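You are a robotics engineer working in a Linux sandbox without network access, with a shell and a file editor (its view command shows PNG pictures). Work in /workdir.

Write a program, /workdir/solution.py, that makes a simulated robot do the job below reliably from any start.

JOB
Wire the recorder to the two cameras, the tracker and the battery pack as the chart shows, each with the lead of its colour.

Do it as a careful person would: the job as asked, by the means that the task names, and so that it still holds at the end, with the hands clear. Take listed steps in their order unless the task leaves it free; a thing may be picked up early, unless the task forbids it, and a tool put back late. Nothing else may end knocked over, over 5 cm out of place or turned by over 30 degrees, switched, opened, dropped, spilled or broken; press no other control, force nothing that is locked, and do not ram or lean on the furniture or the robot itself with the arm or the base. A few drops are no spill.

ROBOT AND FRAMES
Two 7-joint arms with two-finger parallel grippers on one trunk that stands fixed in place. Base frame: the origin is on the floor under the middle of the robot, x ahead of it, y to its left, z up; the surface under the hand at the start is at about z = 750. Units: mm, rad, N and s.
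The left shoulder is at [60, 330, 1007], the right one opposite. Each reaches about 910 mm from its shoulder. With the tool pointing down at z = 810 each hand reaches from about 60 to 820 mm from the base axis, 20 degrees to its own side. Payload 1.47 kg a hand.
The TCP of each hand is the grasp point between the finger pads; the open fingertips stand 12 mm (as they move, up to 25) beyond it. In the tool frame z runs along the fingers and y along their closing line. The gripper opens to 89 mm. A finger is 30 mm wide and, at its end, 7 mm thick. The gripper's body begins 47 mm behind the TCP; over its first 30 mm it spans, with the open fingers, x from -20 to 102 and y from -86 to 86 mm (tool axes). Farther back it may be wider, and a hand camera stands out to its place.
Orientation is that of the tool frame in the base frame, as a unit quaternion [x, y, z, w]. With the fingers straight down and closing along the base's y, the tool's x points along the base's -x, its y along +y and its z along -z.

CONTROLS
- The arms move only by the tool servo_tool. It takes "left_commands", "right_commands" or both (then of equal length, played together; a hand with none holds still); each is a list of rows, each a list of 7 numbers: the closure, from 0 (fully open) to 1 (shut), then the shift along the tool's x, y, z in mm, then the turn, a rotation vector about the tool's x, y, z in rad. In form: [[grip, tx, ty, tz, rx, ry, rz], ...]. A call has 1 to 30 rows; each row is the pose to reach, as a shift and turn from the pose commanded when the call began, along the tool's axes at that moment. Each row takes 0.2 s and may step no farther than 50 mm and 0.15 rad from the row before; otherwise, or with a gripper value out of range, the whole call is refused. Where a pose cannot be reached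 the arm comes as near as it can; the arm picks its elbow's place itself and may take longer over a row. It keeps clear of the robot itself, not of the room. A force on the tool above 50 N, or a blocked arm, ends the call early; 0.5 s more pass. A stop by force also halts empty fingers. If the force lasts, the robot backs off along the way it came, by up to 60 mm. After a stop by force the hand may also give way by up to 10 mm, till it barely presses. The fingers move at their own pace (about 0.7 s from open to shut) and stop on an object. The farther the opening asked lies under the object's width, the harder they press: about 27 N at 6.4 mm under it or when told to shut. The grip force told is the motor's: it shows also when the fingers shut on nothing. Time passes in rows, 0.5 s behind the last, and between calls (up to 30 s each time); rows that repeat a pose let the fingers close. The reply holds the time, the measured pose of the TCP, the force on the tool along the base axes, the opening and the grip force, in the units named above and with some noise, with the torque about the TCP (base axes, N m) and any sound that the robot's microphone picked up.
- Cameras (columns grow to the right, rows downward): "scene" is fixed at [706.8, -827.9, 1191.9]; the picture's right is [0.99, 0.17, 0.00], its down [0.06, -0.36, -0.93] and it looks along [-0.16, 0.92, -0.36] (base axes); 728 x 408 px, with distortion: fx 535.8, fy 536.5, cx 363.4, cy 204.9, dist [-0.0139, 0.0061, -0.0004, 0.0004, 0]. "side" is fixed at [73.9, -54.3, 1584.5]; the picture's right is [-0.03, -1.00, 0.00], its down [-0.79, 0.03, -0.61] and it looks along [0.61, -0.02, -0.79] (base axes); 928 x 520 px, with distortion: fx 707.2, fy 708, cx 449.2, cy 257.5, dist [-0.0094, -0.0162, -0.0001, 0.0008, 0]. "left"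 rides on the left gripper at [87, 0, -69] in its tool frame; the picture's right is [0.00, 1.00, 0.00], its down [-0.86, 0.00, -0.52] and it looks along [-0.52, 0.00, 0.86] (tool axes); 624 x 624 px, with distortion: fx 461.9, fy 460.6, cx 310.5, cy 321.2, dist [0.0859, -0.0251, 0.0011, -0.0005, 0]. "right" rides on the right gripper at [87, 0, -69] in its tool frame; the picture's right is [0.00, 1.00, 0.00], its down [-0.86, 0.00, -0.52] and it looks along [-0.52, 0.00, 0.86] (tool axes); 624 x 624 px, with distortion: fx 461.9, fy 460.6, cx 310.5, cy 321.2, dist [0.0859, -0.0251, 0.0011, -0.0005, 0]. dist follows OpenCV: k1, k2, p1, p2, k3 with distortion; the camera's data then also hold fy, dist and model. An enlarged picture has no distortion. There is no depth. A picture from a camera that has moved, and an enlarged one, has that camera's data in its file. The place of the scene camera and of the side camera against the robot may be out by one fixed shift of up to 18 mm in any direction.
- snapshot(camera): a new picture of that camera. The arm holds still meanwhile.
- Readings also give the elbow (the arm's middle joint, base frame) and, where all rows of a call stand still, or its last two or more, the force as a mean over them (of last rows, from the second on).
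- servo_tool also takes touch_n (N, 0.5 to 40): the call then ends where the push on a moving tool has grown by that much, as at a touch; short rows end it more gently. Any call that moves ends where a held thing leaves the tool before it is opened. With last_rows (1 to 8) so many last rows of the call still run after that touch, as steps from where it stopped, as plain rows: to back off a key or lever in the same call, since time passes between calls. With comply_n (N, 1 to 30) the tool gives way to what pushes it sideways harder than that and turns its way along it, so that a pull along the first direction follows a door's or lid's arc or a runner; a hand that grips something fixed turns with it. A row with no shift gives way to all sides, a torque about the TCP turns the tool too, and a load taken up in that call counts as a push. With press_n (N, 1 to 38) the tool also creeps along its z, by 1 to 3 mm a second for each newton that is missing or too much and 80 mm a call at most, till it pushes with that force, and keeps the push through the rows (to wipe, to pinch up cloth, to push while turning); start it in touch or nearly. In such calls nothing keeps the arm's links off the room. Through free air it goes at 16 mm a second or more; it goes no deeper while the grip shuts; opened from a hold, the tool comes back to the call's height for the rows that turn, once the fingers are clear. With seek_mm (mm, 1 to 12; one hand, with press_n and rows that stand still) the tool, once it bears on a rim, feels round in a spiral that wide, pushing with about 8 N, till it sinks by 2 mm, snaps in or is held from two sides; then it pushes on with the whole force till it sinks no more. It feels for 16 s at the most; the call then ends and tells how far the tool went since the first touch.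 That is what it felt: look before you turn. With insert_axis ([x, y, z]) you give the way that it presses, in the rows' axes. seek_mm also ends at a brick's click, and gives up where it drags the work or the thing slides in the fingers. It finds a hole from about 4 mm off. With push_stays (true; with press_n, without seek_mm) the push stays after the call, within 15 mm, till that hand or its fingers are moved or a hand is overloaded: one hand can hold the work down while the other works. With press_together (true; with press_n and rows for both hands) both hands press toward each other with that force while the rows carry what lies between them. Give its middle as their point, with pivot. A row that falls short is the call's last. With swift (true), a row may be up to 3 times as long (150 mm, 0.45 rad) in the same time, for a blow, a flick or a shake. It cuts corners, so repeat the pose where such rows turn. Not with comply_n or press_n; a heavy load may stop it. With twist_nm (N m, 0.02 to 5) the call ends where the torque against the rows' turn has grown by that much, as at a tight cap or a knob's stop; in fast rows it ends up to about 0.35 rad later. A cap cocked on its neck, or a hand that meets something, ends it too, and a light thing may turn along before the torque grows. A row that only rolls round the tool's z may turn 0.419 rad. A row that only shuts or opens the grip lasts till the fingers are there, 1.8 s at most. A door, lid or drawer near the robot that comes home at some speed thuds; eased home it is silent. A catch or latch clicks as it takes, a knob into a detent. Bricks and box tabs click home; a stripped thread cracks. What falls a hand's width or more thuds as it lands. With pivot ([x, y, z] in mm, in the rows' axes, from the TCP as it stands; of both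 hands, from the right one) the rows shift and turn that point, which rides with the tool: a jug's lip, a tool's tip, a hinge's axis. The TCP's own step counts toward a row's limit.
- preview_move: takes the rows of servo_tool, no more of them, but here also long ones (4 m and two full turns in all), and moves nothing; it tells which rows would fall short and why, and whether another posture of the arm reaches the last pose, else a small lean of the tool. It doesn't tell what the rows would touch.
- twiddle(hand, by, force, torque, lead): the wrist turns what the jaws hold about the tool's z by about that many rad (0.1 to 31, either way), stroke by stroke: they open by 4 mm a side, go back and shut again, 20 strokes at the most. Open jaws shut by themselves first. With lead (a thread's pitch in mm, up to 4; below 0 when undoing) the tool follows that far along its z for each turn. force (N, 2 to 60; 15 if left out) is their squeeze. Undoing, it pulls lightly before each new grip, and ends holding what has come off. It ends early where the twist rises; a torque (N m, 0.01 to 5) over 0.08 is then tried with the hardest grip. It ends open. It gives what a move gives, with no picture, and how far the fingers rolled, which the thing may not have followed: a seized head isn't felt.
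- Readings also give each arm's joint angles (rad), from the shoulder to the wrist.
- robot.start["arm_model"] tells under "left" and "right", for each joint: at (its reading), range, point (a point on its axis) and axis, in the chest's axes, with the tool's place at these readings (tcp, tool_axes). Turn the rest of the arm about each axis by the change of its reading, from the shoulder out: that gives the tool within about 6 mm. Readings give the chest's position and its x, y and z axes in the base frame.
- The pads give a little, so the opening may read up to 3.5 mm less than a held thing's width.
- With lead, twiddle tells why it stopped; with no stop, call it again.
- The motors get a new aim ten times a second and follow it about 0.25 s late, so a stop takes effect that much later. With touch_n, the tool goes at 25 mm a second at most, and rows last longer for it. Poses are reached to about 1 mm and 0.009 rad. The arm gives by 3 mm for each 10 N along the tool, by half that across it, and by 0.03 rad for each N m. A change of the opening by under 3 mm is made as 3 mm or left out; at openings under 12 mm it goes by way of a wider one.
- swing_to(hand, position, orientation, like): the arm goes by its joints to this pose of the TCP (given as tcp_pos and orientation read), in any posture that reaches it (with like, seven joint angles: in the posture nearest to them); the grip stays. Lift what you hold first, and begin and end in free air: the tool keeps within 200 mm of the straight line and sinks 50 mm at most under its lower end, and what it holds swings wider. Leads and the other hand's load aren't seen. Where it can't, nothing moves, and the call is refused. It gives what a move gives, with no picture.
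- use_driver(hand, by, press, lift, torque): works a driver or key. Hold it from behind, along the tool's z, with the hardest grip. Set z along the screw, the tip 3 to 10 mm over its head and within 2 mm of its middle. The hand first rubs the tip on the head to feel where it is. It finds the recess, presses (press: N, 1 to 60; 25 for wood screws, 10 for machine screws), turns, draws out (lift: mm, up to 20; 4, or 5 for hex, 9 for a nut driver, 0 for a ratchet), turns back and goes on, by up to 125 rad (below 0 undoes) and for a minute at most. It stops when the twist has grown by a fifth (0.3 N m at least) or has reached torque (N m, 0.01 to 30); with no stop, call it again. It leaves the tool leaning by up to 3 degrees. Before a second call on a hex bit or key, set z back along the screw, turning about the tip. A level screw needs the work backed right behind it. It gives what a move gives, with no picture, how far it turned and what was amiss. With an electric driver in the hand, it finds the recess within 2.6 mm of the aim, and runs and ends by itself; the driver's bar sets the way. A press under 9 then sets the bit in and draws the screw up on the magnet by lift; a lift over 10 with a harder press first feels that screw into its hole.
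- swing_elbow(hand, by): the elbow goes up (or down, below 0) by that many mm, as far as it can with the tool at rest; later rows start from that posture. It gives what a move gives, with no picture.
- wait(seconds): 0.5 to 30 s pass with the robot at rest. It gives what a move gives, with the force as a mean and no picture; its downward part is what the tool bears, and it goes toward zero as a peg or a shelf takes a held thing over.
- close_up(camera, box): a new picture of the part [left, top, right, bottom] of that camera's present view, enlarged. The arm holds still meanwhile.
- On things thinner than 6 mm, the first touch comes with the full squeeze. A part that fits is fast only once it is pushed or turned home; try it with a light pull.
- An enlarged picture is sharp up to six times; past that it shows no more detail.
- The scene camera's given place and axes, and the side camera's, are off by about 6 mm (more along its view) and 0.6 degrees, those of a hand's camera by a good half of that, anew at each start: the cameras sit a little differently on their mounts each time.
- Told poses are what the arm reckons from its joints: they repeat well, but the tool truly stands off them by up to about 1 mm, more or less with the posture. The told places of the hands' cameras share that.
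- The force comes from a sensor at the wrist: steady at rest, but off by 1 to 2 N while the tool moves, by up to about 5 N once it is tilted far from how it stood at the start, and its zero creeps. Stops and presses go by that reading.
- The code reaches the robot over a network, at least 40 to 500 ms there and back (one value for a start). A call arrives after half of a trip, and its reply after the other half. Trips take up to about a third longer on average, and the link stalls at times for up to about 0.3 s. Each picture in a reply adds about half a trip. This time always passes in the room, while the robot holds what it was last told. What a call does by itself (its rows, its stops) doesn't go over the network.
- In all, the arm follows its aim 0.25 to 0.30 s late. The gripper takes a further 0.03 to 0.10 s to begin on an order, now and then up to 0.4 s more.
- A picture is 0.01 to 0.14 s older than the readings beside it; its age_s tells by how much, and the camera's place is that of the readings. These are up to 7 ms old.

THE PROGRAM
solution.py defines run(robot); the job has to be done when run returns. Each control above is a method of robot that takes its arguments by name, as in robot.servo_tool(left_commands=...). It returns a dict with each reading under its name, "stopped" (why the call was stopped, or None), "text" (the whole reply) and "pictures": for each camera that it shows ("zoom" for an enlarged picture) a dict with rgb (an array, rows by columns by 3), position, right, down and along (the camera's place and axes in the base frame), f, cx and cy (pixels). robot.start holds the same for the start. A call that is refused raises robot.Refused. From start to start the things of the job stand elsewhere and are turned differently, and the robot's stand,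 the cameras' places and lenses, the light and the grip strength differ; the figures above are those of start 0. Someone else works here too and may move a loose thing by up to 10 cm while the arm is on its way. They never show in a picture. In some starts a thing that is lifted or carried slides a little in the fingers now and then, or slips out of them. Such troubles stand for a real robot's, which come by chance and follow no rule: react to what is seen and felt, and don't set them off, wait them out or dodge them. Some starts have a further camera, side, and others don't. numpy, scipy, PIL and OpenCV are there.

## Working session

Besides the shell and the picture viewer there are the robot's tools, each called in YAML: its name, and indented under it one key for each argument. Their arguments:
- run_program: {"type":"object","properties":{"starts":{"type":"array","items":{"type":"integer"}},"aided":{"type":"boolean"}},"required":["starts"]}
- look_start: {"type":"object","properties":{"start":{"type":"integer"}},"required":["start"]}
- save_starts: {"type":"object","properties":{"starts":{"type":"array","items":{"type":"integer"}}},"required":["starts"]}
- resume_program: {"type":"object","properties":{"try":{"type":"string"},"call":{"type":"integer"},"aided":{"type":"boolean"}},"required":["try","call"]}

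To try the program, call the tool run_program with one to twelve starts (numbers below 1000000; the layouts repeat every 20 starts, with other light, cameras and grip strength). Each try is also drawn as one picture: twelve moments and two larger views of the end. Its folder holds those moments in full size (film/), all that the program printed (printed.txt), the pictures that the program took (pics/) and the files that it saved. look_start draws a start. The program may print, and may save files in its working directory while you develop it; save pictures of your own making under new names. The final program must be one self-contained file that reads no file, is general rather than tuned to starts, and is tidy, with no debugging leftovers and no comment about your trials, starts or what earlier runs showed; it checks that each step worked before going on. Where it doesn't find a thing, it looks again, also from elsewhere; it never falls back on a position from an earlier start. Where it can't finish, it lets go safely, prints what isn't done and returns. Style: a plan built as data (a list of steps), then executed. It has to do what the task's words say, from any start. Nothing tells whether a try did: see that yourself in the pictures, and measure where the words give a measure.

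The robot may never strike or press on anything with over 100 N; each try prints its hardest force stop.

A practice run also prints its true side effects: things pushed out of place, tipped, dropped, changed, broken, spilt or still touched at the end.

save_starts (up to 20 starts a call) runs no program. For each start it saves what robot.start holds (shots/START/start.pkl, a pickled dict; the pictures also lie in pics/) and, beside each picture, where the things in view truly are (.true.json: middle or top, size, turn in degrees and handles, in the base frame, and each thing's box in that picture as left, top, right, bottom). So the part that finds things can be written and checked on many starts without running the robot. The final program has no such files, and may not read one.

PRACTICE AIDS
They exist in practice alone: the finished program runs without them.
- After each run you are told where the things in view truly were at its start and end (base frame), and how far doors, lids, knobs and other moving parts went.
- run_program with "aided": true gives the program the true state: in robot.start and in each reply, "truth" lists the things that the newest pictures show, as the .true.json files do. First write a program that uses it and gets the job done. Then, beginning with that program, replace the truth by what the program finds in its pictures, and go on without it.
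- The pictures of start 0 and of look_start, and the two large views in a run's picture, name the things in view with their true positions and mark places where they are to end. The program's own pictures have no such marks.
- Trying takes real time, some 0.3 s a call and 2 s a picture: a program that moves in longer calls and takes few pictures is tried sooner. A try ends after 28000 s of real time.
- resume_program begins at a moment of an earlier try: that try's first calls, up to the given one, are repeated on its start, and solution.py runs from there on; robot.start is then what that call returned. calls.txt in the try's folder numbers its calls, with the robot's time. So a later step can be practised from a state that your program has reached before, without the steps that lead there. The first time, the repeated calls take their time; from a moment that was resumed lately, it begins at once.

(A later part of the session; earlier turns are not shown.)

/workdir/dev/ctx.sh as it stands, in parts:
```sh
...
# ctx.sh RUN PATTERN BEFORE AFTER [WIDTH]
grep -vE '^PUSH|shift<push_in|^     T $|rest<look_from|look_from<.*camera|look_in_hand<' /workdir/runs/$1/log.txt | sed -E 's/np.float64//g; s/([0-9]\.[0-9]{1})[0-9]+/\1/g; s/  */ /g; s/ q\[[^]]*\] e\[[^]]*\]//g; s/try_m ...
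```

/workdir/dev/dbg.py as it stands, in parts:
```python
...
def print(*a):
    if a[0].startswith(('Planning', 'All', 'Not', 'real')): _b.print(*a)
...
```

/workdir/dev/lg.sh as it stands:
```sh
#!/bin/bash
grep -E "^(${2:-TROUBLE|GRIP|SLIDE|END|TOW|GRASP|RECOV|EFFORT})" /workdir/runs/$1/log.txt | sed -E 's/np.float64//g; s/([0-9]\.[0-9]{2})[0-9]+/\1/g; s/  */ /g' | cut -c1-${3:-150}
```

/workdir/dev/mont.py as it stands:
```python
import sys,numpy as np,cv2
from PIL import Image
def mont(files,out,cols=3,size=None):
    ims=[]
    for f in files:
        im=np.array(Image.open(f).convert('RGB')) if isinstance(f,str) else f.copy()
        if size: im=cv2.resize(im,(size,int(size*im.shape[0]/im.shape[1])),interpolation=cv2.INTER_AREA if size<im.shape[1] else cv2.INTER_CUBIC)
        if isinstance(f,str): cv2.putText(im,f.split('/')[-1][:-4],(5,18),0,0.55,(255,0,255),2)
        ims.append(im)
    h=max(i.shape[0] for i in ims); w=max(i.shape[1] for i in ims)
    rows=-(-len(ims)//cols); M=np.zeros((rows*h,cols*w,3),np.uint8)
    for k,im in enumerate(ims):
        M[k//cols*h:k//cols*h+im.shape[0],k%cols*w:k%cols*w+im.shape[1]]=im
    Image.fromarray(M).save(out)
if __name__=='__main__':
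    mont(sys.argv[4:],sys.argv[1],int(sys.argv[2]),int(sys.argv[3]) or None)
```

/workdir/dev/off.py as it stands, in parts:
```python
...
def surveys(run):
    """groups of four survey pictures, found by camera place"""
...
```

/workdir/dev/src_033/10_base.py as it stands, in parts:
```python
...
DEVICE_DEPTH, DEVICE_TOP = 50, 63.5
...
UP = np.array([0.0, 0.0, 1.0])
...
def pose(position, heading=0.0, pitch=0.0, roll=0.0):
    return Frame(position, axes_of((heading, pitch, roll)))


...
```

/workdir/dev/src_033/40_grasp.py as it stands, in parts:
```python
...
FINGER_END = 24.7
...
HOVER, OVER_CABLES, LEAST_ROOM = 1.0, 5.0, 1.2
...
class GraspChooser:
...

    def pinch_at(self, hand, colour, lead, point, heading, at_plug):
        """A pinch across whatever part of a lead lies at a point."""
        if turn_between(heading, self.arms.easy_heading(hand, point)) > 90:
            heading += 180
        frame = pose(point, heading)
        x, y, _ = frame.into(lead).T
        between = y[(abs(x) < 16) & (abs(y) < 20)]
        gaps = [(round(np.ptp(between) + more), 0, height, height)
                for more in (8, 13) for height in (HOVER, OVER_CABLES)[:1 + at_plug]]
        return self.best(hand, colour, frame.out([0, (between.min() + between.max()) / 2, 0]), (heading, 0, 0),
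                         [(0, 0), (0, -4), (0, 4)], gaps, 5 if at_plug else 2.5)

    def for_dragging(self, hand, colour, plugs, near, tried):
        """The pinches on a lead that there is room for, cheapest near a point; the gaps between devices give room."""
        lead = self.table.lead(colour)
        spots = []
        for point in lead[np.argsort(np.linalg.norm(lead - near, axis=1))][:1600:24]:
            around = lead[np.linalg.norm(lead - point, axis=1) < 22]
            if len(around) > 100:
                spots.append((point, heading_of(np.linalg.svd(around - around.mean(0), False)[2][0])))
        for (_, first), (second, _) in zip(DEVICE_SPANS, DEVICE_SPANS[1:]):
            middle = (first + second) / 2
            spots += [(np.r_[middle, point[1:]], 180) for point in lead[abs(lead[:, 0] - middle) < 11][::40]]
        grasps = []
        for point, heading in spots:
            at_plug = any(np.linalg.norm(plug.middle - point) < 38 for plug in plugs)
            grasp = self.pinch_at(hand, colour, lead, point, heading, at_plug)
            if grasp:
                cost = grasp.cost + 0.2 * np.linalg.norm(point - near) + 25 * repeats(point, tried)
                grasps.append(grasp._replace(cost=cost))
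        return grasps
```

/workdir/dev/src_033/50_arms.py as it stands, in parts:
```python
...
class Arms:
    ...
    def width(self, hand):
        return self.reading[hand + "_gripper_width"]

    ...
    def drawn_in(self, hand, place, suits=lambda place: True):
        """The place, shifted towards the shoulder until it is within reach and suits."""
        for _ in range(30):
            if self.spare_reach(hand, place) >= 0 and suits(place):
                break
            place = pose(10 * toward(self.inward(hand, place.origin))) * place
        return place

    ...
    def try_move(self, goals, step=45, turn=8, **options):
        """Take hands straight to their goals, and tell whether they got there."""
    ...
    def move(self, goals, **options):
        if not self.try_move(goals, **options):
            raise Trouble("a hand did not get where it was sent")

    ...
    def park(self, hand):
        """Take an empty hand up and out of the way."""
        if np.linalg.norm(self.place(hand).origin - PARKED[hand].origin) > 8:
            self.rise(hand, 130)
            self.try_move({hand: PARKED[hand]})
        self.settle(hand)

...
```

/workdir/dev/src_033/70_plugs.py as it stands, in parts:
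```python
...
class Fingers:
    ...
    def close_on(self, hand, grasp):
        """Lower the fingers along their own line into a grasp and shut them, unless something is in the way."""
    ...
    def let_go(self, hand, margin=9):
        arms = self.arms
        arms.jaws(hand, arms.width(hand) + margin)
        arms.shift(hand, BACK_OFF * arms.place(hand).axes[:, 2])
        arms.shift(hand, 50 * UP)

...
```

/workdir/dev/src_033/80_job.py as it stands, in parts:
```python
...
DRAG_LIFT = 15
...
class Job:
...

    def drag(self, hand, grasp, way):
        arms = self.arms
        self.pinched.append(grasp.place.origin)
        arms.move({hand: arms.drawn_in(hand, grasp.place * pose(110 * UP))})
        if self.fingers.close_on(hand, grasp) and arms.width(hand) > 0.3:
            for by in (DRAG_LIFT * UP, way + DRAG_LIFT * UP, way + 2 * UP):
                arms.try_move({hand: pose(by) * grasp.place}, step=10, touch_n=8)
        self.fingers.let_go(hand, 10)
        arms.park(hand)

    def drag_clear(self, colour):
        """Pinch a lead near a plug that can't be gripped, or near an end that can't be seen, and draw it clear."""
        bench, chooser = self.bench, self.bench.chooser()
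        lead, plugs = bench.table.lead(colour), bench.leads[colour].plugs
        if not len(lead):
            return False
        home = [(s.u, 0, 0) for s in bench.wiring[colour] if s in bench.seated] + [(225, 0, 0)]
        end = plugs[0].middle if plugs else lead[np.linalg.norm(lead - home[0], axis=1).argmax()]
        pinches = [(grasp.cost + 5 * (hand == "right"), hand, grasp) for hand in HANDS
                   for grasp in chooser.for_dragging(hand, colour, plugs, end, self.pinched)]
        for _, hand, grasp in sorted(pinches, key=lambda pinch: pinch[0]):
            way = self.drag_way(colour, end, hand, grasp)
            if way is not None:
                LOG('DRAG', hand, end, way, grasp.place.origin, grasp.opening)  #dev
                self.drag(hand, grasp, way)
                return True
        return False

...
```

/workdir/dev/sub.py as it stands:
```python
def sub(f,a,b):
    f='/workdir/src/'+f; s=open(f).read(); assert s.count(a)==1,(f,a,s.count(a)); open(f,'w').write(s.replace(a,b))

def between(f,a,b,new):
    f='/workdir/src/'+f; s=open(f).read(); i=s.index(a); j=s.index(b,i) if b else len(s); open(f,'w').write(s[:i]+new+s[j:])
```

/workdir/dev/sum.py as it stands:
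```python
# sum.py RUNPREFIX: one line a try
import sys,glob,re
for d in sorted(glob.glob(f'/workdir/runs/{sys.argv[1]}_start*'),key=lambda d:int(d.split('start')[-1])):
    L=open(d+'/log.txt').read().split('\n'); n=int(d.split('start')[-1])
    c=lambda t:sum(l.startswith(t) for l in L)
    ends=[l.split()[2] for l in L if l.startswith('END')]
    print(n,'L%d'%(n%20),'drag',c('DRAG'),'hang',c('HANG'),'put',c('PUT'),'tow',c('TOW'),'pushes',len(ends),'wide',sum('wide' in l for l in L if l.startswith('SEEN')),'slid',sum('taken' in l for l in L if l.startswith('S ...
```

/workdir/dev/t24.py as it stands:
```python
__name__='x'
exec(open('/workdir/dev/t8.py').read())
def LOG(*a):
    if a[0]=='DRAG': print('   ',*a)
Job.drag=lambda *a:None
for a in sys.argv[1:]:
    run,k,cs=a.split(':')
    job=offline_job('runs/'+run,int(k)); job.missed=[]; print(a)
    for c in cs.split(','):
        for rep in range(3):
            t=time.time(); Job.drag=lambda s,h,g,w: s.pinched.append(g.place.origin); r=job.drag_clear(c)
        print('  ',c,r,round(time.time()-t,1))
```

```bash
cd /workdir; cp -r src dev/src_033; python3 dev/sum.py 033; n=$(grep -n "STEP lay the green" runs/032_start212/log.txt | head -1 | cut -d: -f1); sed -n "$n,+150p" runs/032_start212/log.txt | grep -E "DRAG|GRASP|drag|LEAD" | grep -v park | sed -E 's/ q\[[^]]*\] e\[[^]]*\]//g; s/np.float64//g' | cut -c1-190 | head -50
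```

```text
220 L0 drag 1 hang 0 put 0 tow 5 pushes 8 wide 0 slid 0 []
221 L1 drag 0 hang 2 put 0 tow 7 pushes 9 wide 0 slid 2 []
222 L2 drag 1 hang 0 put 0 tow 4 pushes 8 wide 0 slid 0 []
223 L3 drag 0 hang 0 put 1 tow 4 pushes 8 wide 0 slid 1 []
224 L4 drag 1 hang 0 put 0 tow 4 pushes 8 wide 0 slid 2 []
225 L5 drag 2 hang 0 put 1 tow 4 pushes 8 wide 0 slid 0 []
226 L6 drag 2 hang 0 put 0 tow 4 pushes 8 wide 0 slid 1 []
227 L7 drag 1 hang 0 put 0 tow 4 pushes 8 wide 0 slid 0 []
228 L8 drag 0 hang 0 put 0 tow 4 pushes 9 wide 0 slid 0 []
229 L9 drag 1 hang 1 put 1 tow 5 pushes 10 wide 0 slid 0 []
DRAG left [ 9.77 56.69  6.5 ] [ 0. 70.  0.] [42.5 56.5 29.7] 20
649s 433 try_move<move<drag  | L [42.1 56.1 141.1] [-179.6 0.5 0.1] F[-0.8 -1.1 0.0] w88.8/0
GRASP [42.5 56.5 29.7] [180.  -0.   0.] 20 11.555090542650586
650s 434 jaws<close_on<drag  | L [41.9 56.1 140.8] [-179.5 -0.1 -0.0] F[-0.6 -0.5 -0.1] w20.4/0
655s 436 try_move<close_on<drag {'touch_n': 5} | L [41.9 55.7 34.8] [-179.9 0.1 -0.1] F[-0.6 -0.4 -0.1] w20.4/0
656s 437 try_move<close_on<drag {'touch_n': 5} | L [42.4 55.6 30.8] [-179.4 -0.2 0.3] F[-0.5 -0.2 -0.1] w20.4/0
657s 438 jaws<close_on<drag  | L [42.5 56.1 31.3] [-179.4 -0.4 0.3] F[0.5 -0.6 1.6] w0.0/22
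659s 439 jaws<let_go<drag  | L [42.6 56.1 30.2] [-179.4 -0.4 0.3] F[-0.6 -0.4 -0.1] w10.0/0
660s 440 shift<let_go<drag  | L [42.1 56.1 55.9] [-179.4 -0.4 0.2] F[-0.3 -0.1 -0.4] w10.0/0
661s 441 shift<let_go<drag  | L [42.0 56.4 105.8] [-179.4 -0.4 0.2] F[-0.8 -0.5 -0.3] w10.0/0
LEAD green [('barrel', array([ 6., 58.,  6.]), 174, False, (0.1)), ('barrel', array([390.,  59.,   6.]), -1, False, (0.11))] {}
DRAG left [ 6.17 58.31  6.5 ] [ 0. 70.  0.] [42.5 55.  29.7] 21
700s 461 try_move<move<drag  | L [42.0 54.6 140.9] [-179.5 0.4 0.3] F[-0.8 -0.5 -0.3] w88.4/0
GRASP [42.5 55.  29.7] [180.  -0.   0.] 21 36.98604099806243
702s 462 jaws<close_on<drag  | L [42.1 54.7 140.9] [-179.5 0.1 0.1] F[-0.7 -0.1 -0.3] w20.8/0
706s 464 try_move<close_on<drag {'touch_n': 5} | L [41.7 54.3 35.5] [-179.5 -0.3 -0.2] F[-0.7 -0.3 -0.3] w20.8/0
707s 465 try_move<close_on<drag {'touch_n': 5} | L [41.7 54.4 30.6] [-179.6 0.4 -0.1] F[-0.6 -0.1 -0.2] w20.8/0
708s 466 jaws<close_on<drag  | L [42.4 54.9 30.3] [-179.6 0.4 -0.1] F[-0.4 0.2 0.3] w0.0/23
709s 467 jaws<let_go<drag  | L [42.4 54.8 30.2] [-179.6 0.4 -0.1] F[-0.7 -0.1 -0.6] w10.0/0
710s 468 shift<let_go<drag  | L [41.8 54.8 55.4] [-179.5 0.3 -0.2] F[-0.6 -0.1 -0.4] w10.0/0
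712s 469 shift<let_go<drag  | L [41.5 55.2 105.1] [-179.5 0.3 -0.1] F[-1.0 -0.1 -0.2] w10.0/0
LEAD green [('barrel', array([ 5., 58.,  6.]), 172, False, (0.1)), ('barrel', array([389.,  58.,   6.]), -1, False, (0.12))] {}
DRAG left [ 5.35 58.19  6.5 ] [ 0. 70.  0.] [42.5 54.  29.7] 21
752s 489 try_move<move<drag  | L [41.2 53.5 139.7] [180.0 0.7 0.1] F[-0.5 -0.8 -0.1] w88.8/0
GRASP [42.5 54.  29.7] [180.  -0.   0.] 21 62.20727634219429
753s 490 jaws<close_on<drag  | L [41.4 53.7 139.4] [-179.6 0.2 0.1] F[-0.7 -0.4 -0.4] w20.4/0
758s 492 try_move<close_on<drag {'touch_n': 5} | L [42.6 54.2 35.4] [-179.8 -0.1 0.1] F[-0.7 -0.4 -0.4] w20.4/0
759s 493 try_move<close_on<drag {'touch_n': 5} | L [42.3 54.0 30.1] [-179.3 -0.4 -0.2] F[-0.6 0.3 -0.5] w20.4/0
760s 494 jaws<close_on<drag  | L [42.0 54.0 29.9] [-179.3 -0.3 -0.4] F[-0.6 1.3 -0.3] w2.4/28
761s 495 try_move<drag<drag_clear {'touch_n': 8} | L [42.2 53.5 45.7] [180.0 0.1 0.3] F[-0.6 1.5 -0.8] w2.4/29
765s 496 try_move<drag<drag_clear {'touch_n': 8} | L [41.1 123.1 45.8] [-179.4 0.2 -0.3] F[-0.8 -0.4 -0.5] w2.4/28
766s 497 try_move<drag<drag_clear {'touch_n': 8} | L [41.4 123.7 31.7] [-179.9 -0.2 -0.1] F[-0.7 -0.4 -0.1] w2.4/28
767s 498 jaws<let_go<drag  | L [41.4 123.7 31.8] [-179.9 -0.2 -0.1] F[-0.6 -0.4 -0.1] w12.4/0
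768s 499 shift<let_go<drag  | L [40.7 123.0 56.8] [-179.9 -0.2 -0.1] F[-0.7 -0.1 -0.4] w12.4/0
769s 500 shift<let_go<drag  | L [41.4 124.1 106.7] [-179.9 -0.3 -0.1] F[-0.8 -0.8 -0.2] w12.4/0
LEAD green [('barrel', array([  4., 122.,   6.]), -180, False, (0.07)), ('barrel', array([378.,  59.,   6.]), -9, False, (0.12))] {}
GRASP [  8.73 122.77  25.7 ] [-179.18   -0.      0.  ] 24 -7.199999999999999
GRASP [189.17 128.95  25.7 ] [159.4  -0.    0. ] 24 -7.199999999999999
```

```bash
cd /workdir; n=$(grep -n "STEP plug it into the recorder NET" runs/032_start215/log.txt | head -1 | cut -d: -f1); sed -n "$n,+170p" runs/032_start215/log.txt | grep -E "^(PUSH|END|SLIDE)" | sed -E 's/np.float64//g; s/  */ /g' | cut -c1-110 | head -70
```

```text
SLIDE right [ 0.03 -0.15 0.75 3.46 2.9 ] 0.12 
PUSH [165.22 -11.03 35.52] [-0.14 0. 0. ]
PUSH [164.4 -9.1 35.12] [-0.28 0.14 0. ]
PUSH [165.09 -6.75 34.94] [0. 0.14 0.1 ]
PUSH [165.24 -3.11 36.42] [-0.07 0.21 -0.1 ]
PUSH [165.08 -1.45 35.35] [-0.07 0.21 0.2 ]
PUSH [165.23 1.24 36.35] [0. 0.14 0.2 ]
PUSH [164.74 3.01 35.55] [ 0.21 -2.19 0.2 ]
PUSH [164.85 4.24 33.35] [-0.71 -2.97 -2. ]
PUSH [164.84 4.35 33.28] [-0.87 -8.06 0.3 ]
PUSH [164.79 5.77 33.68] [ -0.87 -10.46 1.2 ]
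PUSH [164.7 5.94 33.61] [ -1.45 -13.86 3.2 ]
PUSH [164.82 6.34 33.62] [ -1.81 -18.31 3.8 ]
PUSH [164.91 8.55 33.33] [ -0.97 -19.3 3.4 ]
PUSH [164.95 8.73 33.33] [ -0.98 -22.55 3.7 ]
END False False [164.82 8.59 33.49] [ 0.09 6.15 -4.6 ]
PUSH [164.58 -11.41 35.11] [-0.07 -0.07 -0.3 ]
PUSH [165.31 -8.89 34.37] [-0.07 0.21 0.2 ]
PUSH [164.73 -6.32 34.01] [ 0.07 -0.07 -0.2 ]
PUSH [165.45 -3.21 34.21] [-0.07 -0.07 -0.1 ]
PUSH [165.45 -1.37 34.11] [ 0.07 -0.21 -0.1 ]
PUSH [165.04 1.32 33.91] [ 0.07 -0.07 -0.3 ]
PUSH [165.12 3.71 33.74] [ 0.21 -0.35 -1.6 ]
PUSH [164.66 5.06 33.71] [ 0.06 -2.9 -1.8 ]
PUSH [164.65 5.73 33.85] [-0.58 -7.64 2.2 ]
PUSH [164.99 7.91 34.01] [ 0.19 -7.57 1.7 ]
PUSH [165.02 8.56 33.92] [ 0.19 -10.25 2.2 ]
PUSH [164.87 8.72 33.92] [ -1.45 -15.55 4.8 ]
PUSH [164.92 9.03 33.89] [ -2.03 -20.08 5.3 ]
PUSH [164.87 9.4 34.06] [ -1.4 -22.98 5.3 ]
END False False [164.73 9.55 34.22] [ 1.29 7.49 -5.9 ]
PUSH [164.95 -12.38 36.41] [-0.14 0. -0.2 ]
PUSH [164.96 -9.12 37.41] [-0.07 -0.21 -0.1 ]
PUSH [164.53 -6.47 36.74] [-0.14 -0.28 -0.3 ]
PUSH [165.26 -3.61 36.71] [ 0.07 -0.21 0. ]
PUSH [164.84 -2.19 37.81] [-0. -0.14 -0.2 ]
PUSH [164.76 0.67 37.54] [-0.14 0. -0.2 ]
PUSH [165.82 2.44 37.24] [-0. -0.28 -0.4 ]
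PUSH [164.58 4.08 34.67] [ 0.35 -1.49 -0.6 ]
PUSH [164.63 4.76 34.72] [-0.51 -4.45 -4.8 ]
PUSH [164.52 8.33 34.79] [ 0.56 -2.97 -5.2 ]
PUSH [164.59 8.4 34.79] [-0.59 -9.19 -0.4 ]
PUSH [164.82 9.03 34.72] [ -1.31 -14. 1.5 ]
PUSH [164.95 9.84 34.86] [ -1.74 -17.25 3.2 ]
PUSH [164.7 10.76 34.62] [ -1.47 -21.21 5.1 ]
END False False [164.77 10.72 34.82] [ 1.43 6.36 -8.4 ]
PUSH [165.8 -10.96 35.51] [ 0.07 -0.21 0. ]
PUSH [166.5 -9.02 34.84] [0. 0. 0.]
PUSH [165.68 -6.37 36.41] [-0. -0.28 0. ]
PUSH [166.58 -4. 35.54] [-0.07 -0.21 -0.1 ]
PUSH [166.61 -0.85 36.41] [ 0.07 -0.21 0.1 ]
PUSH [166.7 0.54 34.97] [ 0.07 -0.07 -0.1 ]
PUSH [166.44 2.19 35.68] [-0.22 -3.46 1. ]
PUSH [166.41 2.16 35.68] [-0.45 -9.19 2.7 ]
PUSH [166.52 2.19 35.41] [ -0.52 -11.95 3.5 ]
PUSH [166.51 2.21 35.28] [ -1.18 -17.53 5.3 ]
END False False [166.4 -0.36 36.11] [-0. -0.14 0.1 ]
PUSH [163.96 -11.53 35.71] [-0.35 -0.07 0. ]
PUSH [162.89 -9.22 35.34] [-0.5 -0.21 0.1 ]
PUSH [163.75 -6.96 36.04] [-0.35 -0.07 0. ]
PUSH [163.7 -3.89 36.31] [-0.28 0. 0.1 ]
PUSH [163.7 -2.33 35.41] [-0.28 -0.14 0.1 ]
PUSH [163.78 0.85 36.21] [-0.5 -0.21 0. ]
PUSH [163.49 2.37 35.84] [ 0.42 -1.56 -0.2 ]
PUSH [164.55 4.49 35.25] [ 1.48 -3.19 -0.2 ]
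PUSH [164.72 4.83 35.08] [ 0.69 -8.49 3.2 ]
PUSH [164.7 8.49 35.18] [ 0.62 -6.58 1.1 ]
PUSH [164.75 8.6 35.11] [ 0.47 -10.96 3.1 ]
PUSH [164.56 8.99 35.31] [ -0.39 -13.5 3.1 ]
PUSH [164.68 9.92 35.21] [ 0.03 -17.32 4.5 ]
```

```bash
cd /workdir; cat > /tmp/e7.py <<'EOF'
exec(open('/workdir/dev/sub.py').read())
between('80_job.py','    def drag(self','    def drag_clear(','''    def drag(self, hand, grasp, way):
        """Pinch a lead, a second time and lower if the fingers shut above it, and shift it."""
        arms, place = self.arms, grasp.place
        self.pinched.append(place.origin)
        arms.move({hand: arms.drawn_in(hand, place * pose(110 * UP))})
        shut = self.fingers.close_on(hand, grasp)
        if shut and arms.width(hand) < 0.3:
            place = pose((FINGER_END + HOVER - place.origin[2]) * UP) * place
            shut = self.fingers.close_on(hand, grasp._replace(place=place, opening=12))
        if shut and arms.width(hand) > 0.3:
            for by in (DRAG_LIFT * UP, way + DRAG_LIFT * UP, way + 2 * UP):
                arms.try_move({hand: pose(by) * place}, step=10, touch_n=8)
        self.fingers.let_go(hand, 10)
        arms.park(hand)

''')
sub('40_grasp.py','''    def pinch_at(self, hand, colour, lead, point, heading, at_plug):
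        """A pinch across whatever part of a lead lies at a point."""''','''    def pinch_at(self, hand, colour, lead, point, heading, raised):
        """A pinch across whatever part of a lead lies at a point; at a plug or the rail it may be a raised one."""''')
sub('40_grasp.py','[:1 + at_plug]]','[:1 + raised]]')
sub('40_grasp.py','5 if at_plug else 2.5','5 if raised else 2.5')
sub('40_grasp.py','''            at_plug = any(np.linalg.norm(plug.middle - point) < 38 for plug in plugs)
            grasp = self.pinch_at(hand, colour, lead, point, heading, at_plug)
''','''            at_plug = any(np.linalg.norm(plug.middle - point) < 30 for plug in plugs)
            grasp = self.pinch_at(hand, colour, lead, point, heading, at_plug or 0 < point[1] < DEVICE_DEPTH + 15)
''')
EOF
python3 /tmp/e7.py; python3 dev/t24.py 031_start92:0:green,red 032_start212:7:green; dev/build.sh; python3 dev/lint.py
```

```text
031_start92:0:green,red
    DRAG left [ 9.98 56.42  6.5 ] [ 0. 70.  0.] [42.5 56.5 29.7] 20
    DRAG left [ 9.98 56.42  6.5 ] [ 0. 70.  0.] [42.5 56.5 29.7] 20
    DRAG left [ 9.98 56.42  6.5 ] [ 0. 70.  0.] [42.5 56.5 29.7] 20
   green True 2.4
    DRAG right [103.98  67.27   5.5 ] [-35.    60.62   0.  ] [325.25  86.5   25.7 ] 20
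    DRAG right [103.98  67.27   5.5 ] [-35.    60.62   0.  ] [325.25  86.5   25.7 ] 20
    DRAG right [103.98  67.27   5.5 ] [-77.94  45.     0.  ] [407.5  100.96  26.97] 24
   red True 1.1
032_start212:7:green
    DRAG left [ 5.35 58.19  6.5 ] [ 0. 70.  0.] [42.5 54.  29.7] 21
    DRAG left [ 5.35 58.19  6.5 ] [ 0. 70.  0.] [42.5 54.  29.7] 21
    DRAG left [ 5.35 58.19  6.5 ] [ 0. 70.  0.] [42.5 54.  29.7] 21
   green True 1.4
undefined set()
unused ['last'] ['_']
unknown members set()
long [1584, 1587, 1600, 1609, 1610, 1611, 1616, 1633]
```

run_program:
  starts: [232,252,92,85,60,63,64,65,66,68]

```text
start 232: the program ran to its end; ended at 892 s after 540 calls; force stops 0; side effects: none; picture: runs/034_start232/film.png
truly, at the start (base frame, mm): yellow lead middle [638.0, 31.0, 753.0]; yellow plug middle [780.0, -99.0, 757.0], turned -132.0 degrees; yellow plug middle [496.0, 161.0, 757.0], turned 48.0 degrees; red lead middle [669.0, -118.0, 753.0]; red plug middle [520.0, 1.0, 758.0], turned 52.0 degrees; red plug middle [818.0, -236.0, 755.0], turned -128.0 degrees; blue lead middle [707.0, 54.0, 752.0]; blue plug middle [839.0, -83.0, 755.0], turned -136.0 degrees; blue plug middle [575.0, 190.0, 755.0], turned 44.0 degrees; green lead middle [581.0, -75.0, 752.0]; green plug middle [446.0, 60.0, 756.0], turned 45.0 degrees; green plug middle [716.0, -210.0, 756.0], turned -135.0 degrees
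truly, at the end (base frame, mm): yellow lead middle [385.0, -116.0, 766.0]; yellow plug middle [507.0, -101.0, 785.0], turned -45.0 degrees; yellow plug middle [391.0, 16.0, 786.0], turned -45.0 degrees; red lead middle [527.0, -259.0, 767.0]; red plug middle [534.0, -131.0, 785.0], turned -45.0 degrees; red plug middle [646.0, -245.0, 786.0], turned -45.0 degrees; blue lead middle [443.0, -174.0, 767.0]; blue plug middle [562.0, -159.0, 785.0], turned -45.0 degrees; blue plug middle [448.0, -47.0, 786.0], turned -45.0 degrees; green lead middle [586.0, -317.0, 768.0]; green plug middle [591.0, -187.0, 785.0], turned -45.0 degrees; green plug middle [708.0, -304.0, 786.0], turned -45.0 degrees; shipping label middle [877.0, -340.0, 825.0], turned -45.0 degrees; camera box middle [785.0, -439.0, 771.0], turned -41.0 degrees; label feeder middle [895.0, -321.0, 787.0], turned -45.0 degrees; return carton left bottom flap middle [905.0, -594.0, 759.0], turned to 0.0 degrees (shut 90.0, open 0.0)
truly, parts that move: return carton left bottom flap turns from 90 (shut) to 0 (open) degrees: 0 at the start, 0 to 0 on the way, 0 at the end; return carton left wall turns from 90 (shut) to 0 (open) degrees: 2 at the start, 2 to 2 on the way, 2 at the end
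All four leads are plugged in.
real 715 calls 540

start 252: the program ran to its end; ended at 909 s after 532 calls; force stops 0; side effects: none; picture: runs/034_start252/film.png
truly, at the start (base frame, mm): yellow lead middle [638.0, 31.0, 753.0]; yellow plug middle [780.0, -99.0, 757.0], turned -132.0 degrees; yellow plug middle [496.0, 161.0, 757.0], turned 48.0 degrees; red lead middle [669.0, -118.0, 753.0]; red plug middle [520.0, 1.0, 758.0], turned 52.0 degrees; red plug middle [818.0, -236.0, 755.0], turned -128.0 degrees; blue lead middle [707.0, 54.0, 752.0]; blue plug middle [839.0, -83.0, 755.0], turned -136.0 degrees; blue plug middle [575.0, 190.0, 755.0], turned 44.0 degrees; green lead middle [581.0, -75.0, 752.0]; green plug middle [446.0, 60.0, 756.0], turned 45.0 degrees; green plug middle [716.0, -210.0, 756.0], turned -135.0 degrees
truly, at the end (base frame, mm): yellow lead middle [385.0, -115.0, 767.0]; yellow plug middle [507.0, -101.0, 786.0], turned -45.0 degrees; yellow plug middle [391.0, 16.0, 786.0], turned -45.0 degrees; red lead middle [527.0, -259.0, 767.0]; red plug middle [534.0, -131.0, 785.0], turned -45.0 degrees; red plug middle [646.0, -245.0, 786.0], turned -45.0 degrees; blue lead middle [443.0, -174.0, 767.0]; blue plug middle [562.0, -159.0, 785.0], turned -45.0 degrees; blue plug middle [448.0, -46.0, 786.0], turned -45.0 degrees; green lead middle [586.0, -317.0, 768.0]; green plug middle [591.0, -187.0, 786.0], turned -45.0 degrees; green plug middle [708.0, -304.0, 786.0], turned -45.0 degrees; shipping label middle [877.0, -340.0, 825.0], turned -45.0 degrees; camera box middle [785.0, -439.0, 771.0], turned -41.0 degrees; label feeder middle [895.0, -321.0, 787.0], turned -45.0 degrees
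truly, parts that move: return carton left bottom flap turns from 90 (shut) to 0 (open) degrees: 0 at the start, 0 to 0 on the way, 0 at the end; return carton left wall turns from 90 (shut) to 0 (open) degrees: 2 at the start, 2 to 2 on the way, 2 at the end
All four leads are plugged in.
real 718 calls 532

start 92: the program ran to its end; ended at 1363 s after 726 calls; force stops 0; side effects: none; picture: runs/034_start92/film.png
truly, at the start (base frame, mm): yellow lead middle [638.0, 31.0, 753.0]; yellow plug middle [780.0, -99.0, 757.0], turned -132.0 degrees; yellow plug middle [496.0, 161.0, 757.0], turned 48.0 degrees; red lead middle [669.0, -118.0, 753.0]; red plug middle [520.0, 1.0, 758.0], turned 52.0 degrees; red plug middle [818.0, -236.0, 755.0], turned -128.0 degrees; blue lead middle [707.0, 54.0, 752.0]; blue plug middle [839.0, -83.0, 755.0], turned -136.0 degrees; blue plug middle [575.0, 190.0, 755.0], turned 44.0 degrees; green lead middle [581.0, -75.0, 752.0]; green plug middle [446.0, 60.0, 756.0], turned 45.0 degrees; green plug middle [716.0, -210.0, 756.0], turned -135.0 degrees; wiring chart middle [840.0, 128.0, 883.0], turned -42.0 degrees
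truly, at the end (base frame, mm): yellow lead middle [405.0, -122.0, 761.0]; yellow plug middle [507.0, -101.0, 786.0], turned -45.0 degrees; yellow plug middle [391.0, 16.0, 786.0], turned -45.0 degrees; red lead middle [528.0, -259.0, 768.0]; red plug middle [534.0, -131.0, 786.0], turned -45.0 degrees; red plug middle [647.0, -245.0, 786.0], turned -45.0 degrees; blue lead middle [452.0, -175.0, 764.0]; blue plug middle [563.0, -159.0, 786.0], turned -45.0 degrees; blue plug middle [448.0, -47.0, 786.0], turned -45.0 degrees; green lead middle [586.0, -317.0, 768.0]; green plug middle [591.0, -187.0, 786.0], turned -45.0 degrees; green plug middle [707.0, -304.0, 786.0], turned -45.0 degrees; shipping label middle [877.0, -340.0, 825.0], turned -45.0 degrees; camera box middle [785.0, -439.0, 771.0], turned -41.0 degrees; label feeder middle [895.0, -321.0, 787.0], turned -45.0 degrees; return carton left bottom flap middle [905.0, -594.0, 759.0], turned to 0.0 degrees (shut 90.0, open 0.0)
truly, parts that move: return carton left bottom flap turns from 90 (shut) to 0 (open) degrees: 0 at the start, 0 to 0 on the way, 0 at the end; return carton left wall turns from 90 (shut) to 0 (open) degrees: 2 at the start, 2 to 2 on the way, 2 at the end
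Planning anew: the yellow plug is not where it was.
All four leads are plugged in.
real 1064 calls 726

start 85: the program ran to its end; ended at 1115 s after 591 calls; force stops 0; side effects: none; picture: runs/034_start85/film.png
truly, at the start (base frame, mm): yellow lead middle [635.0, 0.0, 756.0]; yellow plug middle [784.0, -111.0, 758.0], turned -118.0 degrees; yellow plug middle [508.0, 141.0, 757.0], turned 42.0 degrees; red lead middle [583.0, -29.0, 752.0]; red plug middle [462.0, 119.0, 755.0], turned 39.0 degrees; red plug middle [703.0, -175.0, 755.0], turned -141.0 degrees; blue lead middle [719.0, -52.0, 752.0]; blue plug middle [808.0, -216.0, 755.0], turned -140.0 degrees; blue plug middle [636.0, 114.0, 755.0], turned 28.0 degrees; green lead middle [699.0, -59.0, 753.0]; green plug middle [537.0, 9.0, 756.0], turned 90.0 degrees; green plug middle [839.0, -182.0, 756.0], turned -130.0 degrees; wiring chart middle [785.0, 160.0, 883.0], turned -46.0 degrees
truly, at the end (base frame, mm): yellow lead middle [387.0, -117.0, 767.0]; yellow plug middle [506.0, -101.0, 786.0], turned -45.0 degrees; yellow plug middle [391.0, 16.0, 786.0], turned -45.0 degrees; red lead middle [528.0, -259.0, 768.0]; red plug middle [534.0, -131.0, 786.0], turned -45.0 degrees; red plug middle [646.0, -245.0, 786.0], turned -45.0 degrees; blue lead middle [454.0, -170.0, 765.0]; blue plug middle [562.0, -159.0, 786.0], turned -45.0 degrees; blue plug middle [448.0, -47.0, 786.0], turned -46.0 degrees; green lead middle [587.0, -318.0, 767.0]; green plug middle [591.0, -187.0, 786.0], turned -45.0 degrees; green plug middle [708.0, -304.0, 786.0], turned -45.0 degrees; shipping label middle [877.0, -340.0, 825.0], turned -45.0 degrees; camera box middle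 [785.0, -439.0, 771.0], turned -41.0 degrees; label feeder middle [895.0, -321.0, 787.0], turned -45.0 degrees; return carton left top flap middle [1032.0, -467.0, 759.0], turned to 0.0 degrees (shut 90.0, open 0.0)
truly, parts that move: return carton left bottom flap turns from 90 (shut) to 0 (open) degrees: 0 at the start, 0 to 0 on the way, 0 at the end; return carton left wall turns from 90 (shut) to 0 (open) degrees: 2 at the start, 2 to 2 on the way, 2 at the end; return carton left top flap turns from 90 (shut) to 0 (open) degrees: 0 at the start, 0 to 0 on the way, 0 at the end
All four leads are plugged in.
real 857 calls 591

start 60: the program ran to its end; ended at 1919 s after 1074 calls; force stops 0; side effects: none; picture: runs/034_start60/film.png
truly, at the start (base frame, mm): yellow lead middle [623.0, 4.0, 753.0]; yellow plug middle [783.0, -101.0, 757.0], turned -126.0 degrees; yellow plug middle [462.0, 110.0, 757.0], turned 57.0 degrees; red lead middle [638.0, -93.0, 752.0]; red plug middle [488.0, 25.0, 755.0], turned 52.0 degrees; red plug middle [787.0, -209.0, 755.0], turned -128.0 degrees; blue lead middle [725.0, 32.0, 752.0]; blue plug middle [857.0, -106.0, 755.0], turned -136.0 degrees; blue plug middle [594.0, 168.0, 755.0], turned 44.0 degrees; green lead middle [695.0, -26.0, 752.0]; green plug middle [563.0, 111.0, 756.0], turned 44.0 degrees; green plug middle [829.0, -161.0, 756.0], turned -132.0 degrees; wiring chart middle [792.0, 158.0, 883.0], turned -44.0 degrees
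truly, at the end (base frame, mm): yellow lead middle [384.0, -114.0, 766.0]; yellow plug middle [507.0, -101.0, 786.0], turned -45.0 degrees; yellow plug middle [391.0, 16.0, 786.0], turned -45.0 degrees; red lead middle [529.0, -259.0, 765.0]; red plug middle [534.0, -131.0, 786.0], turned -45.0 degrees; red plug middle [646.0, -245.0, 786.0], turned -45.0 degrees; blue lead middle [445.0, -175.0, 767.0]; blue plug middle [562.0, -159.0, 786.0], turned -45.0 degrees; blue plug middle [448.0, -47.0, 786.0], turned -45.0 degrees; green lead middle [586.0, -317.0, 769.0]; green plug middle [591.0, -187.0, 786.0], turned -45.0 degrees; green plug middle [707.0, -304.0, 787.0], turned -45.0 degrees; shipping label middle [877.0, -340.0, 825.0], turned -45.0 degrees; camera box middle [785.0, -439.0, 771.0], turned -41.0 degrees; label feeder middle [895.0, -321.0, 787.0], turned -45.0 degrees; return carton left bottom flap middle [905.0, -594.0, 759.0], turned to 0.0 degrees (shut 90.0, open 0.0)
truly, parts that move: return carton left bottom flap turns from 90 (shut) to 0 (open) degrees: 0 at the start, 0 to 0 on the way, 0 at the end; return carton left wall turns from 90 (shut) to 0 (open) degrees: 2 at the start, 2 to 2 on the way, 2 at the end
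Planning anew: the blue plug slipped out of the left hand.
Planning anew: the blue plug slipped out of the left hand.
Planning anew: the blue plug stays on its side.
Planning anew: the plug did not go into the recorder CAM B socket.
All four leads are plugged in.
real 1378 calls 1070

start 63: the program ran to its end; ended at 1049 s after 582 calls; force stops 0; side effects: none; picture: runs/034_start63/film.png
truly, at the start (base frame, mm): yellow lead middle [652.0, 42.0, 753.0]; yellow plug middle [794.0, -88.0, 757.0], turned -132.0 degrees; yellow plug middle [509.0, 171.0, 757.0], turned 48.0 degrees; red lead middle [605.0, -61.0, 752.0]; red plug middle [489.0, 90.0, 755.0], turned 38.0 degrees; red plug middle [722.0, -210.0, 755.0], turned -142.0 degrees; blue lead middle [722.0, 32.0, 752.0]; blue plug middle [859.0, -100.0, 755.0], turned -134.0 degrees; blue plug middle [587.0, 164.0, 755.0], turned 46.0 degrees; green lead middle [715.0, -56.0, 752.0]; green plug middle [582.0, 82.0, 756.0], turned 44.0 degrees; green plug middle [850.0, -190.0, 756.0], turned -136.0 degrees
truly, at the end (base frame, mm): yellow lead middle [384.0, -115.0, 767.0]; yellow plug middle [507.0, -101.0, 786.0], turned -46.0 degrees; yellow plug middle [391.0, 16.0, 786.0], turned -45.0 degrees; red lead middle [531.0, -262.0, 771.0]; red plug middle [534.0, -131.0, 786.0], turned -45.0 degrees; red plug middle [646.0, -245.0, 786.0], turned -45.0 degrees; blue lead middle [443.0, -174.0, 767.0]; blue plug middle [562.0, -159.0, 786.0], turned -45.0 degrees; blue plug middle [448.0, -47.0, 786.0], turned -45.0 degrees; green lead middle [585.0, -316.0, 769.0]; green plug middle [591.0, -187.0, 786.0], turned 135.0 degrees; green plug middle [707.0, -304.0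, 786.0], turned -45.0 degrees; shipping label middle [877.0, -340.0, 825.0], turned -45.0 degrees; camera box middle [785.0, -439.0, 771.0], turned -41.0 degrees; label feeder middle [895.0, -321.0, 787.0], turned -45.0 degrees; return carton left bottom flap middle [905.0, -594.0, 759.0], turned to 0.0 degrees (shut 90.0, open 0.0)
truly, parts that move: return carton left bottom flap turns from 90 (shut) to 0 (open) degrees: 0 at the start, 0 to 0 on the way, 0 at the end; return carton left wall turns from 90 (shut) to 0 (open) degrees: 2 at the start, 2 to 2 on the way, 2 at the end
Planning anew: the green plug slipped out of the left hand.
Planning anew: the red plug slipped out of the right hand.
Planning anew: a hand did not get where it was sent.
All four leads are plugged in.
real 848 calls 578

start 64: the program ran to its end; ended at 1202 s after 746 calls; force stops 0; side effects: none; picture: runs/034_start64/film.png
truly, at the start (base frame, mm): yellow lead middle [625.0, 16.0, 753.0]; yellow plug middle [782.0, -87.0, 757.0], turned -117.0 degrees; yellow plug middle [482.0, 142.0, 757.0], turned 49.0 degrees; red lead middle [634.0, -108.0, 752.0]; red plug middle [504.0, 31.0, 755.0], turned 43.0 degrees; red plug middle [763.0, -246.0, 755.0], turned -137.0 degrees; blue lead middle [744.0, 7.0, 752.0]; blue plug middle [879.0, -127.0, 755.0], turned -135.0 degrees; blue plug middle [609.0, 140.0, 755.0], turned 45.0 degrees; green lead middle [709.0, -48.0, 752.0]; green plug middle [578.0, 91.0, 756.0], turned 40.0 degrees; green plug middle [846.0, -182.0, 756.0], turned -134.0 degrees
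truly, at the end (base frame, mm): yellow lead middle [384.0, -111.0, 764.0]; yellow plug middle [507.0, -101.0, 786.0], turned -45.0 degrees; yellow plug middle [391.0, 16.0, 786.0], turned -45.0 degrees; red lead middle [528.0, -260.0, 769.0]; red plug middle [534.0, -131.0, 786.0], turned -45.0 degrees; red plug middle [646.0, -245.0, 786.0], turned -45.0 degrees; blue lead middle [444.0, -175.0, 767.0]; blue plug middle [562.0, -159.0, 786.0], turned -45.0 degrees; blue plug middle [448.0, -47.0, 786.0], turned -45.0 degrees; green lead middle [587.0, -317.0, 767.0]; green plug middle [591.0, -187.0, 786.0], turned -45.0 degrees; green plug middle [708.0, -304.0, 786.0], turned -45.0 degrees; shipping label middle [877.0, -340.0, 825.0], turned -45.0 degrees; camera box middle [785.0, -439.0, 771.0], turned -41.0 degrees; label feeder middle [895.0, -321.0, 787.0], turned -45.0 degrees; return carton left bottom flap middle [905.0, -594.0, 759.0], turned to 0.0 degrees (shut 90.0, open 0.0)
truly, parts that move: return carton left bottom flap turns from 90 (shut) to 0 (open) degrees: 0 at the start, 0 to 0 on the way, 0 at the end; return carton left wall turns from 90 (shut) to 0 (open) degrees: 2 at the start, 2 to 2 on the way, 2 at the end
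Planning anew: the yellow plug slipped out of the left hand.
Planning anew: the blue plug slipped out of the right hand.
Planning anew: the yellow plug is not where it was.
Planning anew: the yellow plug is not where it was.
All four leads are plugged in.
real 972 calls 742

start 65: the program ran to its end; ended at 975 s after 566 calls; force stops 0; side effects: none; picture: runs/034_start65/film.png
truly, at the start (base frame, mm): yellow lead middle [635.0, 0.0, 756.0]; yellow plug middle [784.0, -111.0, 758.0], turned -118.0 degrees; yellow plug middle [508.0, 141.0, 757.0], turned 42.0 degrees; red lead middle [583.0, -29.0, 752.0]; red plug middle [462.0, 119.0, 755.0], turned 39.0 degrees; red plug middle [703.0, -175.0, 755.0], turned -141.0 degrees; blue lead middle [719.0, -52.0, 752.0]; blue plug middle [808.0, -216.0, 755.0], turned -140.0 degrees; blue plug middle [636.0, 114.0, 755.0], turned 28.0 degrees; green lead middle [699.0, -59.0, 753.0]; green plug middle [537.0, 9.0, 756.0], turned 90.0 degrees; green plug middle [839.0, -182.0, 756.0], turned -130.0 degrees
truly, at the end (base frame, mm): yellow lead middle [386.0, -116.0, 767.0]; yellow plug middle [507.0, -101.0, 786.0], turned -45.0 degrees; yellow plug middle [391.0, 16.0, 786.0], turned -45.0 degrees; red lead middle [529.0, -260.0, 768.0]; red plug middle [534.0, -131.0, 786.0], turned -45.0 degrees; red plug middle [646.0, -245.0, 786.0], turned -45.0 degrees; blue lead middle [446.0, -175.0, 767.0]; blue plug middle [562.0, -159.0, 786.0], turned -45.0 degrees; blue plug middle [449.0, -47.0, 786.0], turned -45.0 degrees; green lead middle [587.0, -318.0, 767.0]; green plug middle [591.0, -187.0, 786.0], turned -45.0 degrees; green plug middle [707.0, -304.0, 786.0], turned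 -45.0 degrees; shipping label middle [877.0, -340.0, 825.0], turned -45.0 degrees; camera box middle [785.0, -439.0, 771.0], turned -41.0 degrees; label feeder middle [895.0, -321.0, 787.0], turned -45.0 degrees; return carton left bottom flap middle [905.0, -594.0, 759.0], turned to 0.0 degrees (shut 90.0, open 0.0)
truly, parts that move: return carton left bottom flap turns from 90 (shut) to 0 (open) degrees: 0 at the start, 0 to 0 on the way, 0 at the end; return carton left wall turns from 90 (shut) to 0 (open) degrees: 2 at the start, 2 to 2 on the way, 2 at the end
Planning anew: the yellow plug slipped out of the right hand.
Planning anew: the blue plug slipped out of the left hand.
All four leads are plugged in.
real 790 calls 562

start 66: the program ran to its end; ended at 945 s after 563 calls; force stops 0; side effects: none; picture: runs/034_start66/film.png
truly, at the start (base frame, mm): yellow lead middle [630.0, 18.0, 753.0]; yellow plug middle [786.0, -87.0, 757.0], turned -138.0 degrees; yellow plug middle [497.0, 152.0, 757.0], turned 29.0 degrees; red lead middle [599.0, -35.0, 752.0]; red plug middle [465.0, 100.0, 755.0], turned 45.0 degrees; red plug middle [732.0, -170.0, 755.0], turned -135.0 degrees; blue lead middle [747.0, -11.0, 752.0]; blue plug middle [874.0, -153.0, 755.0], turned -139.0 degrees; blue plug middle [637.0, 143.0, 755.0], turned 26.0 degrees; green lead middle [644.0, 45.0, 753.0]; green plug middle [544.0, 204.0, 756.0], turned 29.0 degrees; green plug middle [749.0, -111.0, 756.0], turned -137.0 degrees
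truly, at the end (base frame, mm): yellow lead middle [385.0, -116.0, 767.0]; yellow plug middle [507.0, -101.0, 786.0], turned -45.0 degrees; yellow plug middle [391.0, 16.0, 786.0], turned -45.0 degrees; red lead middle [528.0, -259.0, 768.0]; red plug middle [534.0, -131.0, 786.0], turned -45.0 degrees; red plug middle [646.0, -245.0, 786.0], turned -45.0 degrees; blue lead middle [443.0, -175.0, 768.0]; blue plug middle [563.0, -159.0, 786.0], turned -45.0 degrees; blue plug middle [448.0, -47.0, 786.0], turned -45.0 degrees; green lead middle [590.0, -318.0, 766.0]; green plug middle [591.0, -187.0, 786.0], turned -45.0 degrees; green plug middle [708.0, -304.0, 786.0], turned -45.0 degrees; shipping label middle [877.0, -340.0, 825.0], turned -45.0 degrees; camera box middle [785.0, -439.0, 771.0], turned -41.0 degrees; label feeder middle [895.0, -321.0, 787.0], turned -45.0 degrees; return carton left wall middle [969.0, -530.0, 759.0], turned to 2.0 degrees (shut 90.0, open 0.0)
truly, parts that move: return carton left bottom flap turns from 90 (shut) to 0 (open) degrees: 0 at the start, 0 to 0 on the way, 0 at the end; return carton left wall turns from 90 (shut) to 0 (open) degrees: 2 at the start, 2 to 2 on the way, 2 at the end
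Planning anew: the green plug slipped out of the left hand.
All four leads are plugged in.
real 816 calls 559

start 68: the program ran to its end; ended at 932 s after 576 calls; force stops 0; side effects: none; picture: runs/034_start68/film.png
truly, at the start (base frame, mm): yellow lead middle [691.0, 74.0, 753.0]; yellow plug middle [827.0, -62.0, 757.0], turned -130.0 degrees; yellow plug middle [570.0, 225.0, 757.0], turned 35.0 degrees; red lead middle [660.0, -100.0, 752.0]; red plug middle [544.0, 52.0, 755.0], turned 37.0 degrees; red plug middle [775.0, -250.0, 755.0], turned -143.0 degrees; blue lead middle [775.0, -28.0, 752.0]; blue plug middle [883.0, -185.0, 755.0], turned -145.0 degrees; blue plug middle [668.0, 129.0, 755.0], turned 35.0 degrees; green lead middle [650.0, 10.0, 752.0]; green plug middle [522.0, 151.0, 756.0], turned 42.0 degrees; green plug middle [779.0, -131.0, 756.0], turned -138.0 degrees
truly, at the end (base frame, mm): yellow lead middle [385.0, -115.0, 767.0]; yellow plug middle [507.0, -101.0, 786.0], turned -45.0 degrees; yellow plug middle [391.0, 16.0, 786.0], turned -45.0 degrees; red lead middle [532.0, -259.0, 764.0]; red plug middle [534.0, -131.0, 786.0], turned -45.0 degrees; red plug middle [647.0, -245.0, 786.0], turned -45.0 degrees; blue lead middle [451.0, -179.0, 772.0]; blue plug middle [562.0, -159.0, 787.0], turned -45.0 degrees; blue plug middle [448.0, -47.0, 786.0], turned -45.0 degrees; green lead middle [564.0, -278.0, 777.0]; green plug middle [591.0, -187.0, 786.0], turned -45.0 degrees; green plug middle [706.0, -303.0, 786.0], turned -48.0 degrees; shipping label middle [877.0, -340.0, 825.0], turned -45.0 degrees; camera box middle [785.0, -439.0, 771.0], turned -41.0 degrees; label feeder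 middle [895.0, -321.0, 787.0], turned -45.0 degrees; return carton left bottom flap middle [905.0, -594.0, 759.0], turned to 0.0 degrees (shut 90.0, open 0.0)
truly, parts that move: return carton left bottom flap turns from 90 (shut) to 0 (open) degrees: 0 at the start, 0 to 0 on the way, 0 at the end; return carton left wall turns from 90 (shut) to 0 (open) degrees: 2 at the start, 2 to 2 on the way, 2 at the end
Planning anew: the red plug slipped out of the right hand.
Planning anew: the blue plug slipped out of the right hand.
All four leads are plugged in.
real 781 calls 572
```

```bash
cd /workdir; python3 dev/sum.py 034; python3 - <<'EOF'
exec(open('/workdir/dev/off.py').read())
S=surveys('runs/034_start68'); print(len(S))
mont([S[-1][0].file,S[-1][2].file,S[-2][2].file,S[-3][2].file],'/workdir/v/a.png',2,560)
EOF
dev/lg.sh 034_start68 'STEP (lay|plug)|FAULT|TROUBLE|END|PUT|DRAG' 110
```

```text
60 L0 drag 3 hang 2 put 11 tow 8 pushes 23 wide 0 slid 6 ['the blue plug slipped out of the left hand', 'the blue plug slipped out of the left hand', 'the blue plug stays on its side', 'the plug did not go into the recorder CAM B socket']
63 L3 drag 0 hang 2 put 3 tow 7 pushes 8 wide 0 slid 1 ['the green plug slipped out of the left hand', 'the red plug slipped out of the right hand', 'a hand did not get where it was sent']
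64 L4 drag 3 hang 1 put 2 tow 6 pushes 8 wide 4 slid 1 ['the yellow plug slipped out of the left hand', 'the blue plug slipped out of the right hand', 'the yellow plug is not where it was', 'the yellow plug is not where it was']
65 L5 drag 1 hang 1 put 1 tow 5 pushes 9 wide 0 slid 0 ['the yellow plug slipped out of the right hand', 'the blue plug slipped out of the left hand']
66 L6 drag 2 hang 2 put 0 tow 9 pushes 8 wide 0 slid 1 ['the green plug slipped out of the left hand']
68 L8 drag 1 hang 1 put 2 tow 5 pushes 8 wide 0 slid 0 ['the red plug slipped out of the right hand', 'the blue plug slipped out of the right hand']
85 L5 drag 2 hang 3 put 2 tow 4 pushes 8 wide 0 slid 1 []
92 L12 drag 5 hang 4 put 3 tow 5 pushes 8 wide 2 slid 1 ['the yellow plug is not where it was']
232 L12 drag 3 hang 0 put 0 tow 4 pushes 8 wide 0 slid 0 []
252 L12 drag 3 hang 0 put 0 tow 4 pushes 8 wide 0 slid 0 []
7
STEP lay the red lead ready
FAULT ['carry', 0, 'r']
TROUBLE the red plug slipped out of the right hand
STEP plug it into the recorder CAM A socket
END True True [205.62 10.19 35.84] [ 1.34 1.77 -0.7 ]
STEP plug it into the camera A socket
END True True [364.6 7.92 36.15] [ 3.72 5.18 -1.6 ]
STEP lay the green lead ready
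STEP plug it into the recorder POWER socket
END True True [285.25 11.52 36.04] [-0.79 2.19 -0.3 ]
STEP plug it into the battery socket
END True True [449.71 12.4 36.18] [ 1.4 3.54 -0.4 ]
STEP lay the yellow lead ready
STEP plug it into the tracker socket
END True True [ 0.57 13.55 35.8 ] [1.19 3.19 1.4 ]
STEP plug it into the recorder NET socket
END True True [164.9 13.08 36.37] [ 1.17 7.01 -4. ]
STEP lay the blue lead ready
STEP plug it into the camera B socket
END True True [85.42 7.35 36.2 ] [-1.92 2.18 0.7 ]
STEP plug it into the recorder CAM B socket
FAULT ['find_socket', 0, 'r']
TROUBLE the blue plug slipped out of the right hand
STEP lay the blue lead ready
DRAG right [254.66 -47.05 5.5 ] [ 77.94 -45. 0. ] [253.56 -69.99 25.7 ] 29
PUT right 0 (0, 0) [ 336.54 -101.25 25.7 ]
PUT right 0 (0, 0) [ 337.88 -100.69 25.7 ]
STEP plug it into its socket
END True True [245.11 8.95 35.91] [ 2.3 6.45 -4.1 ]
```

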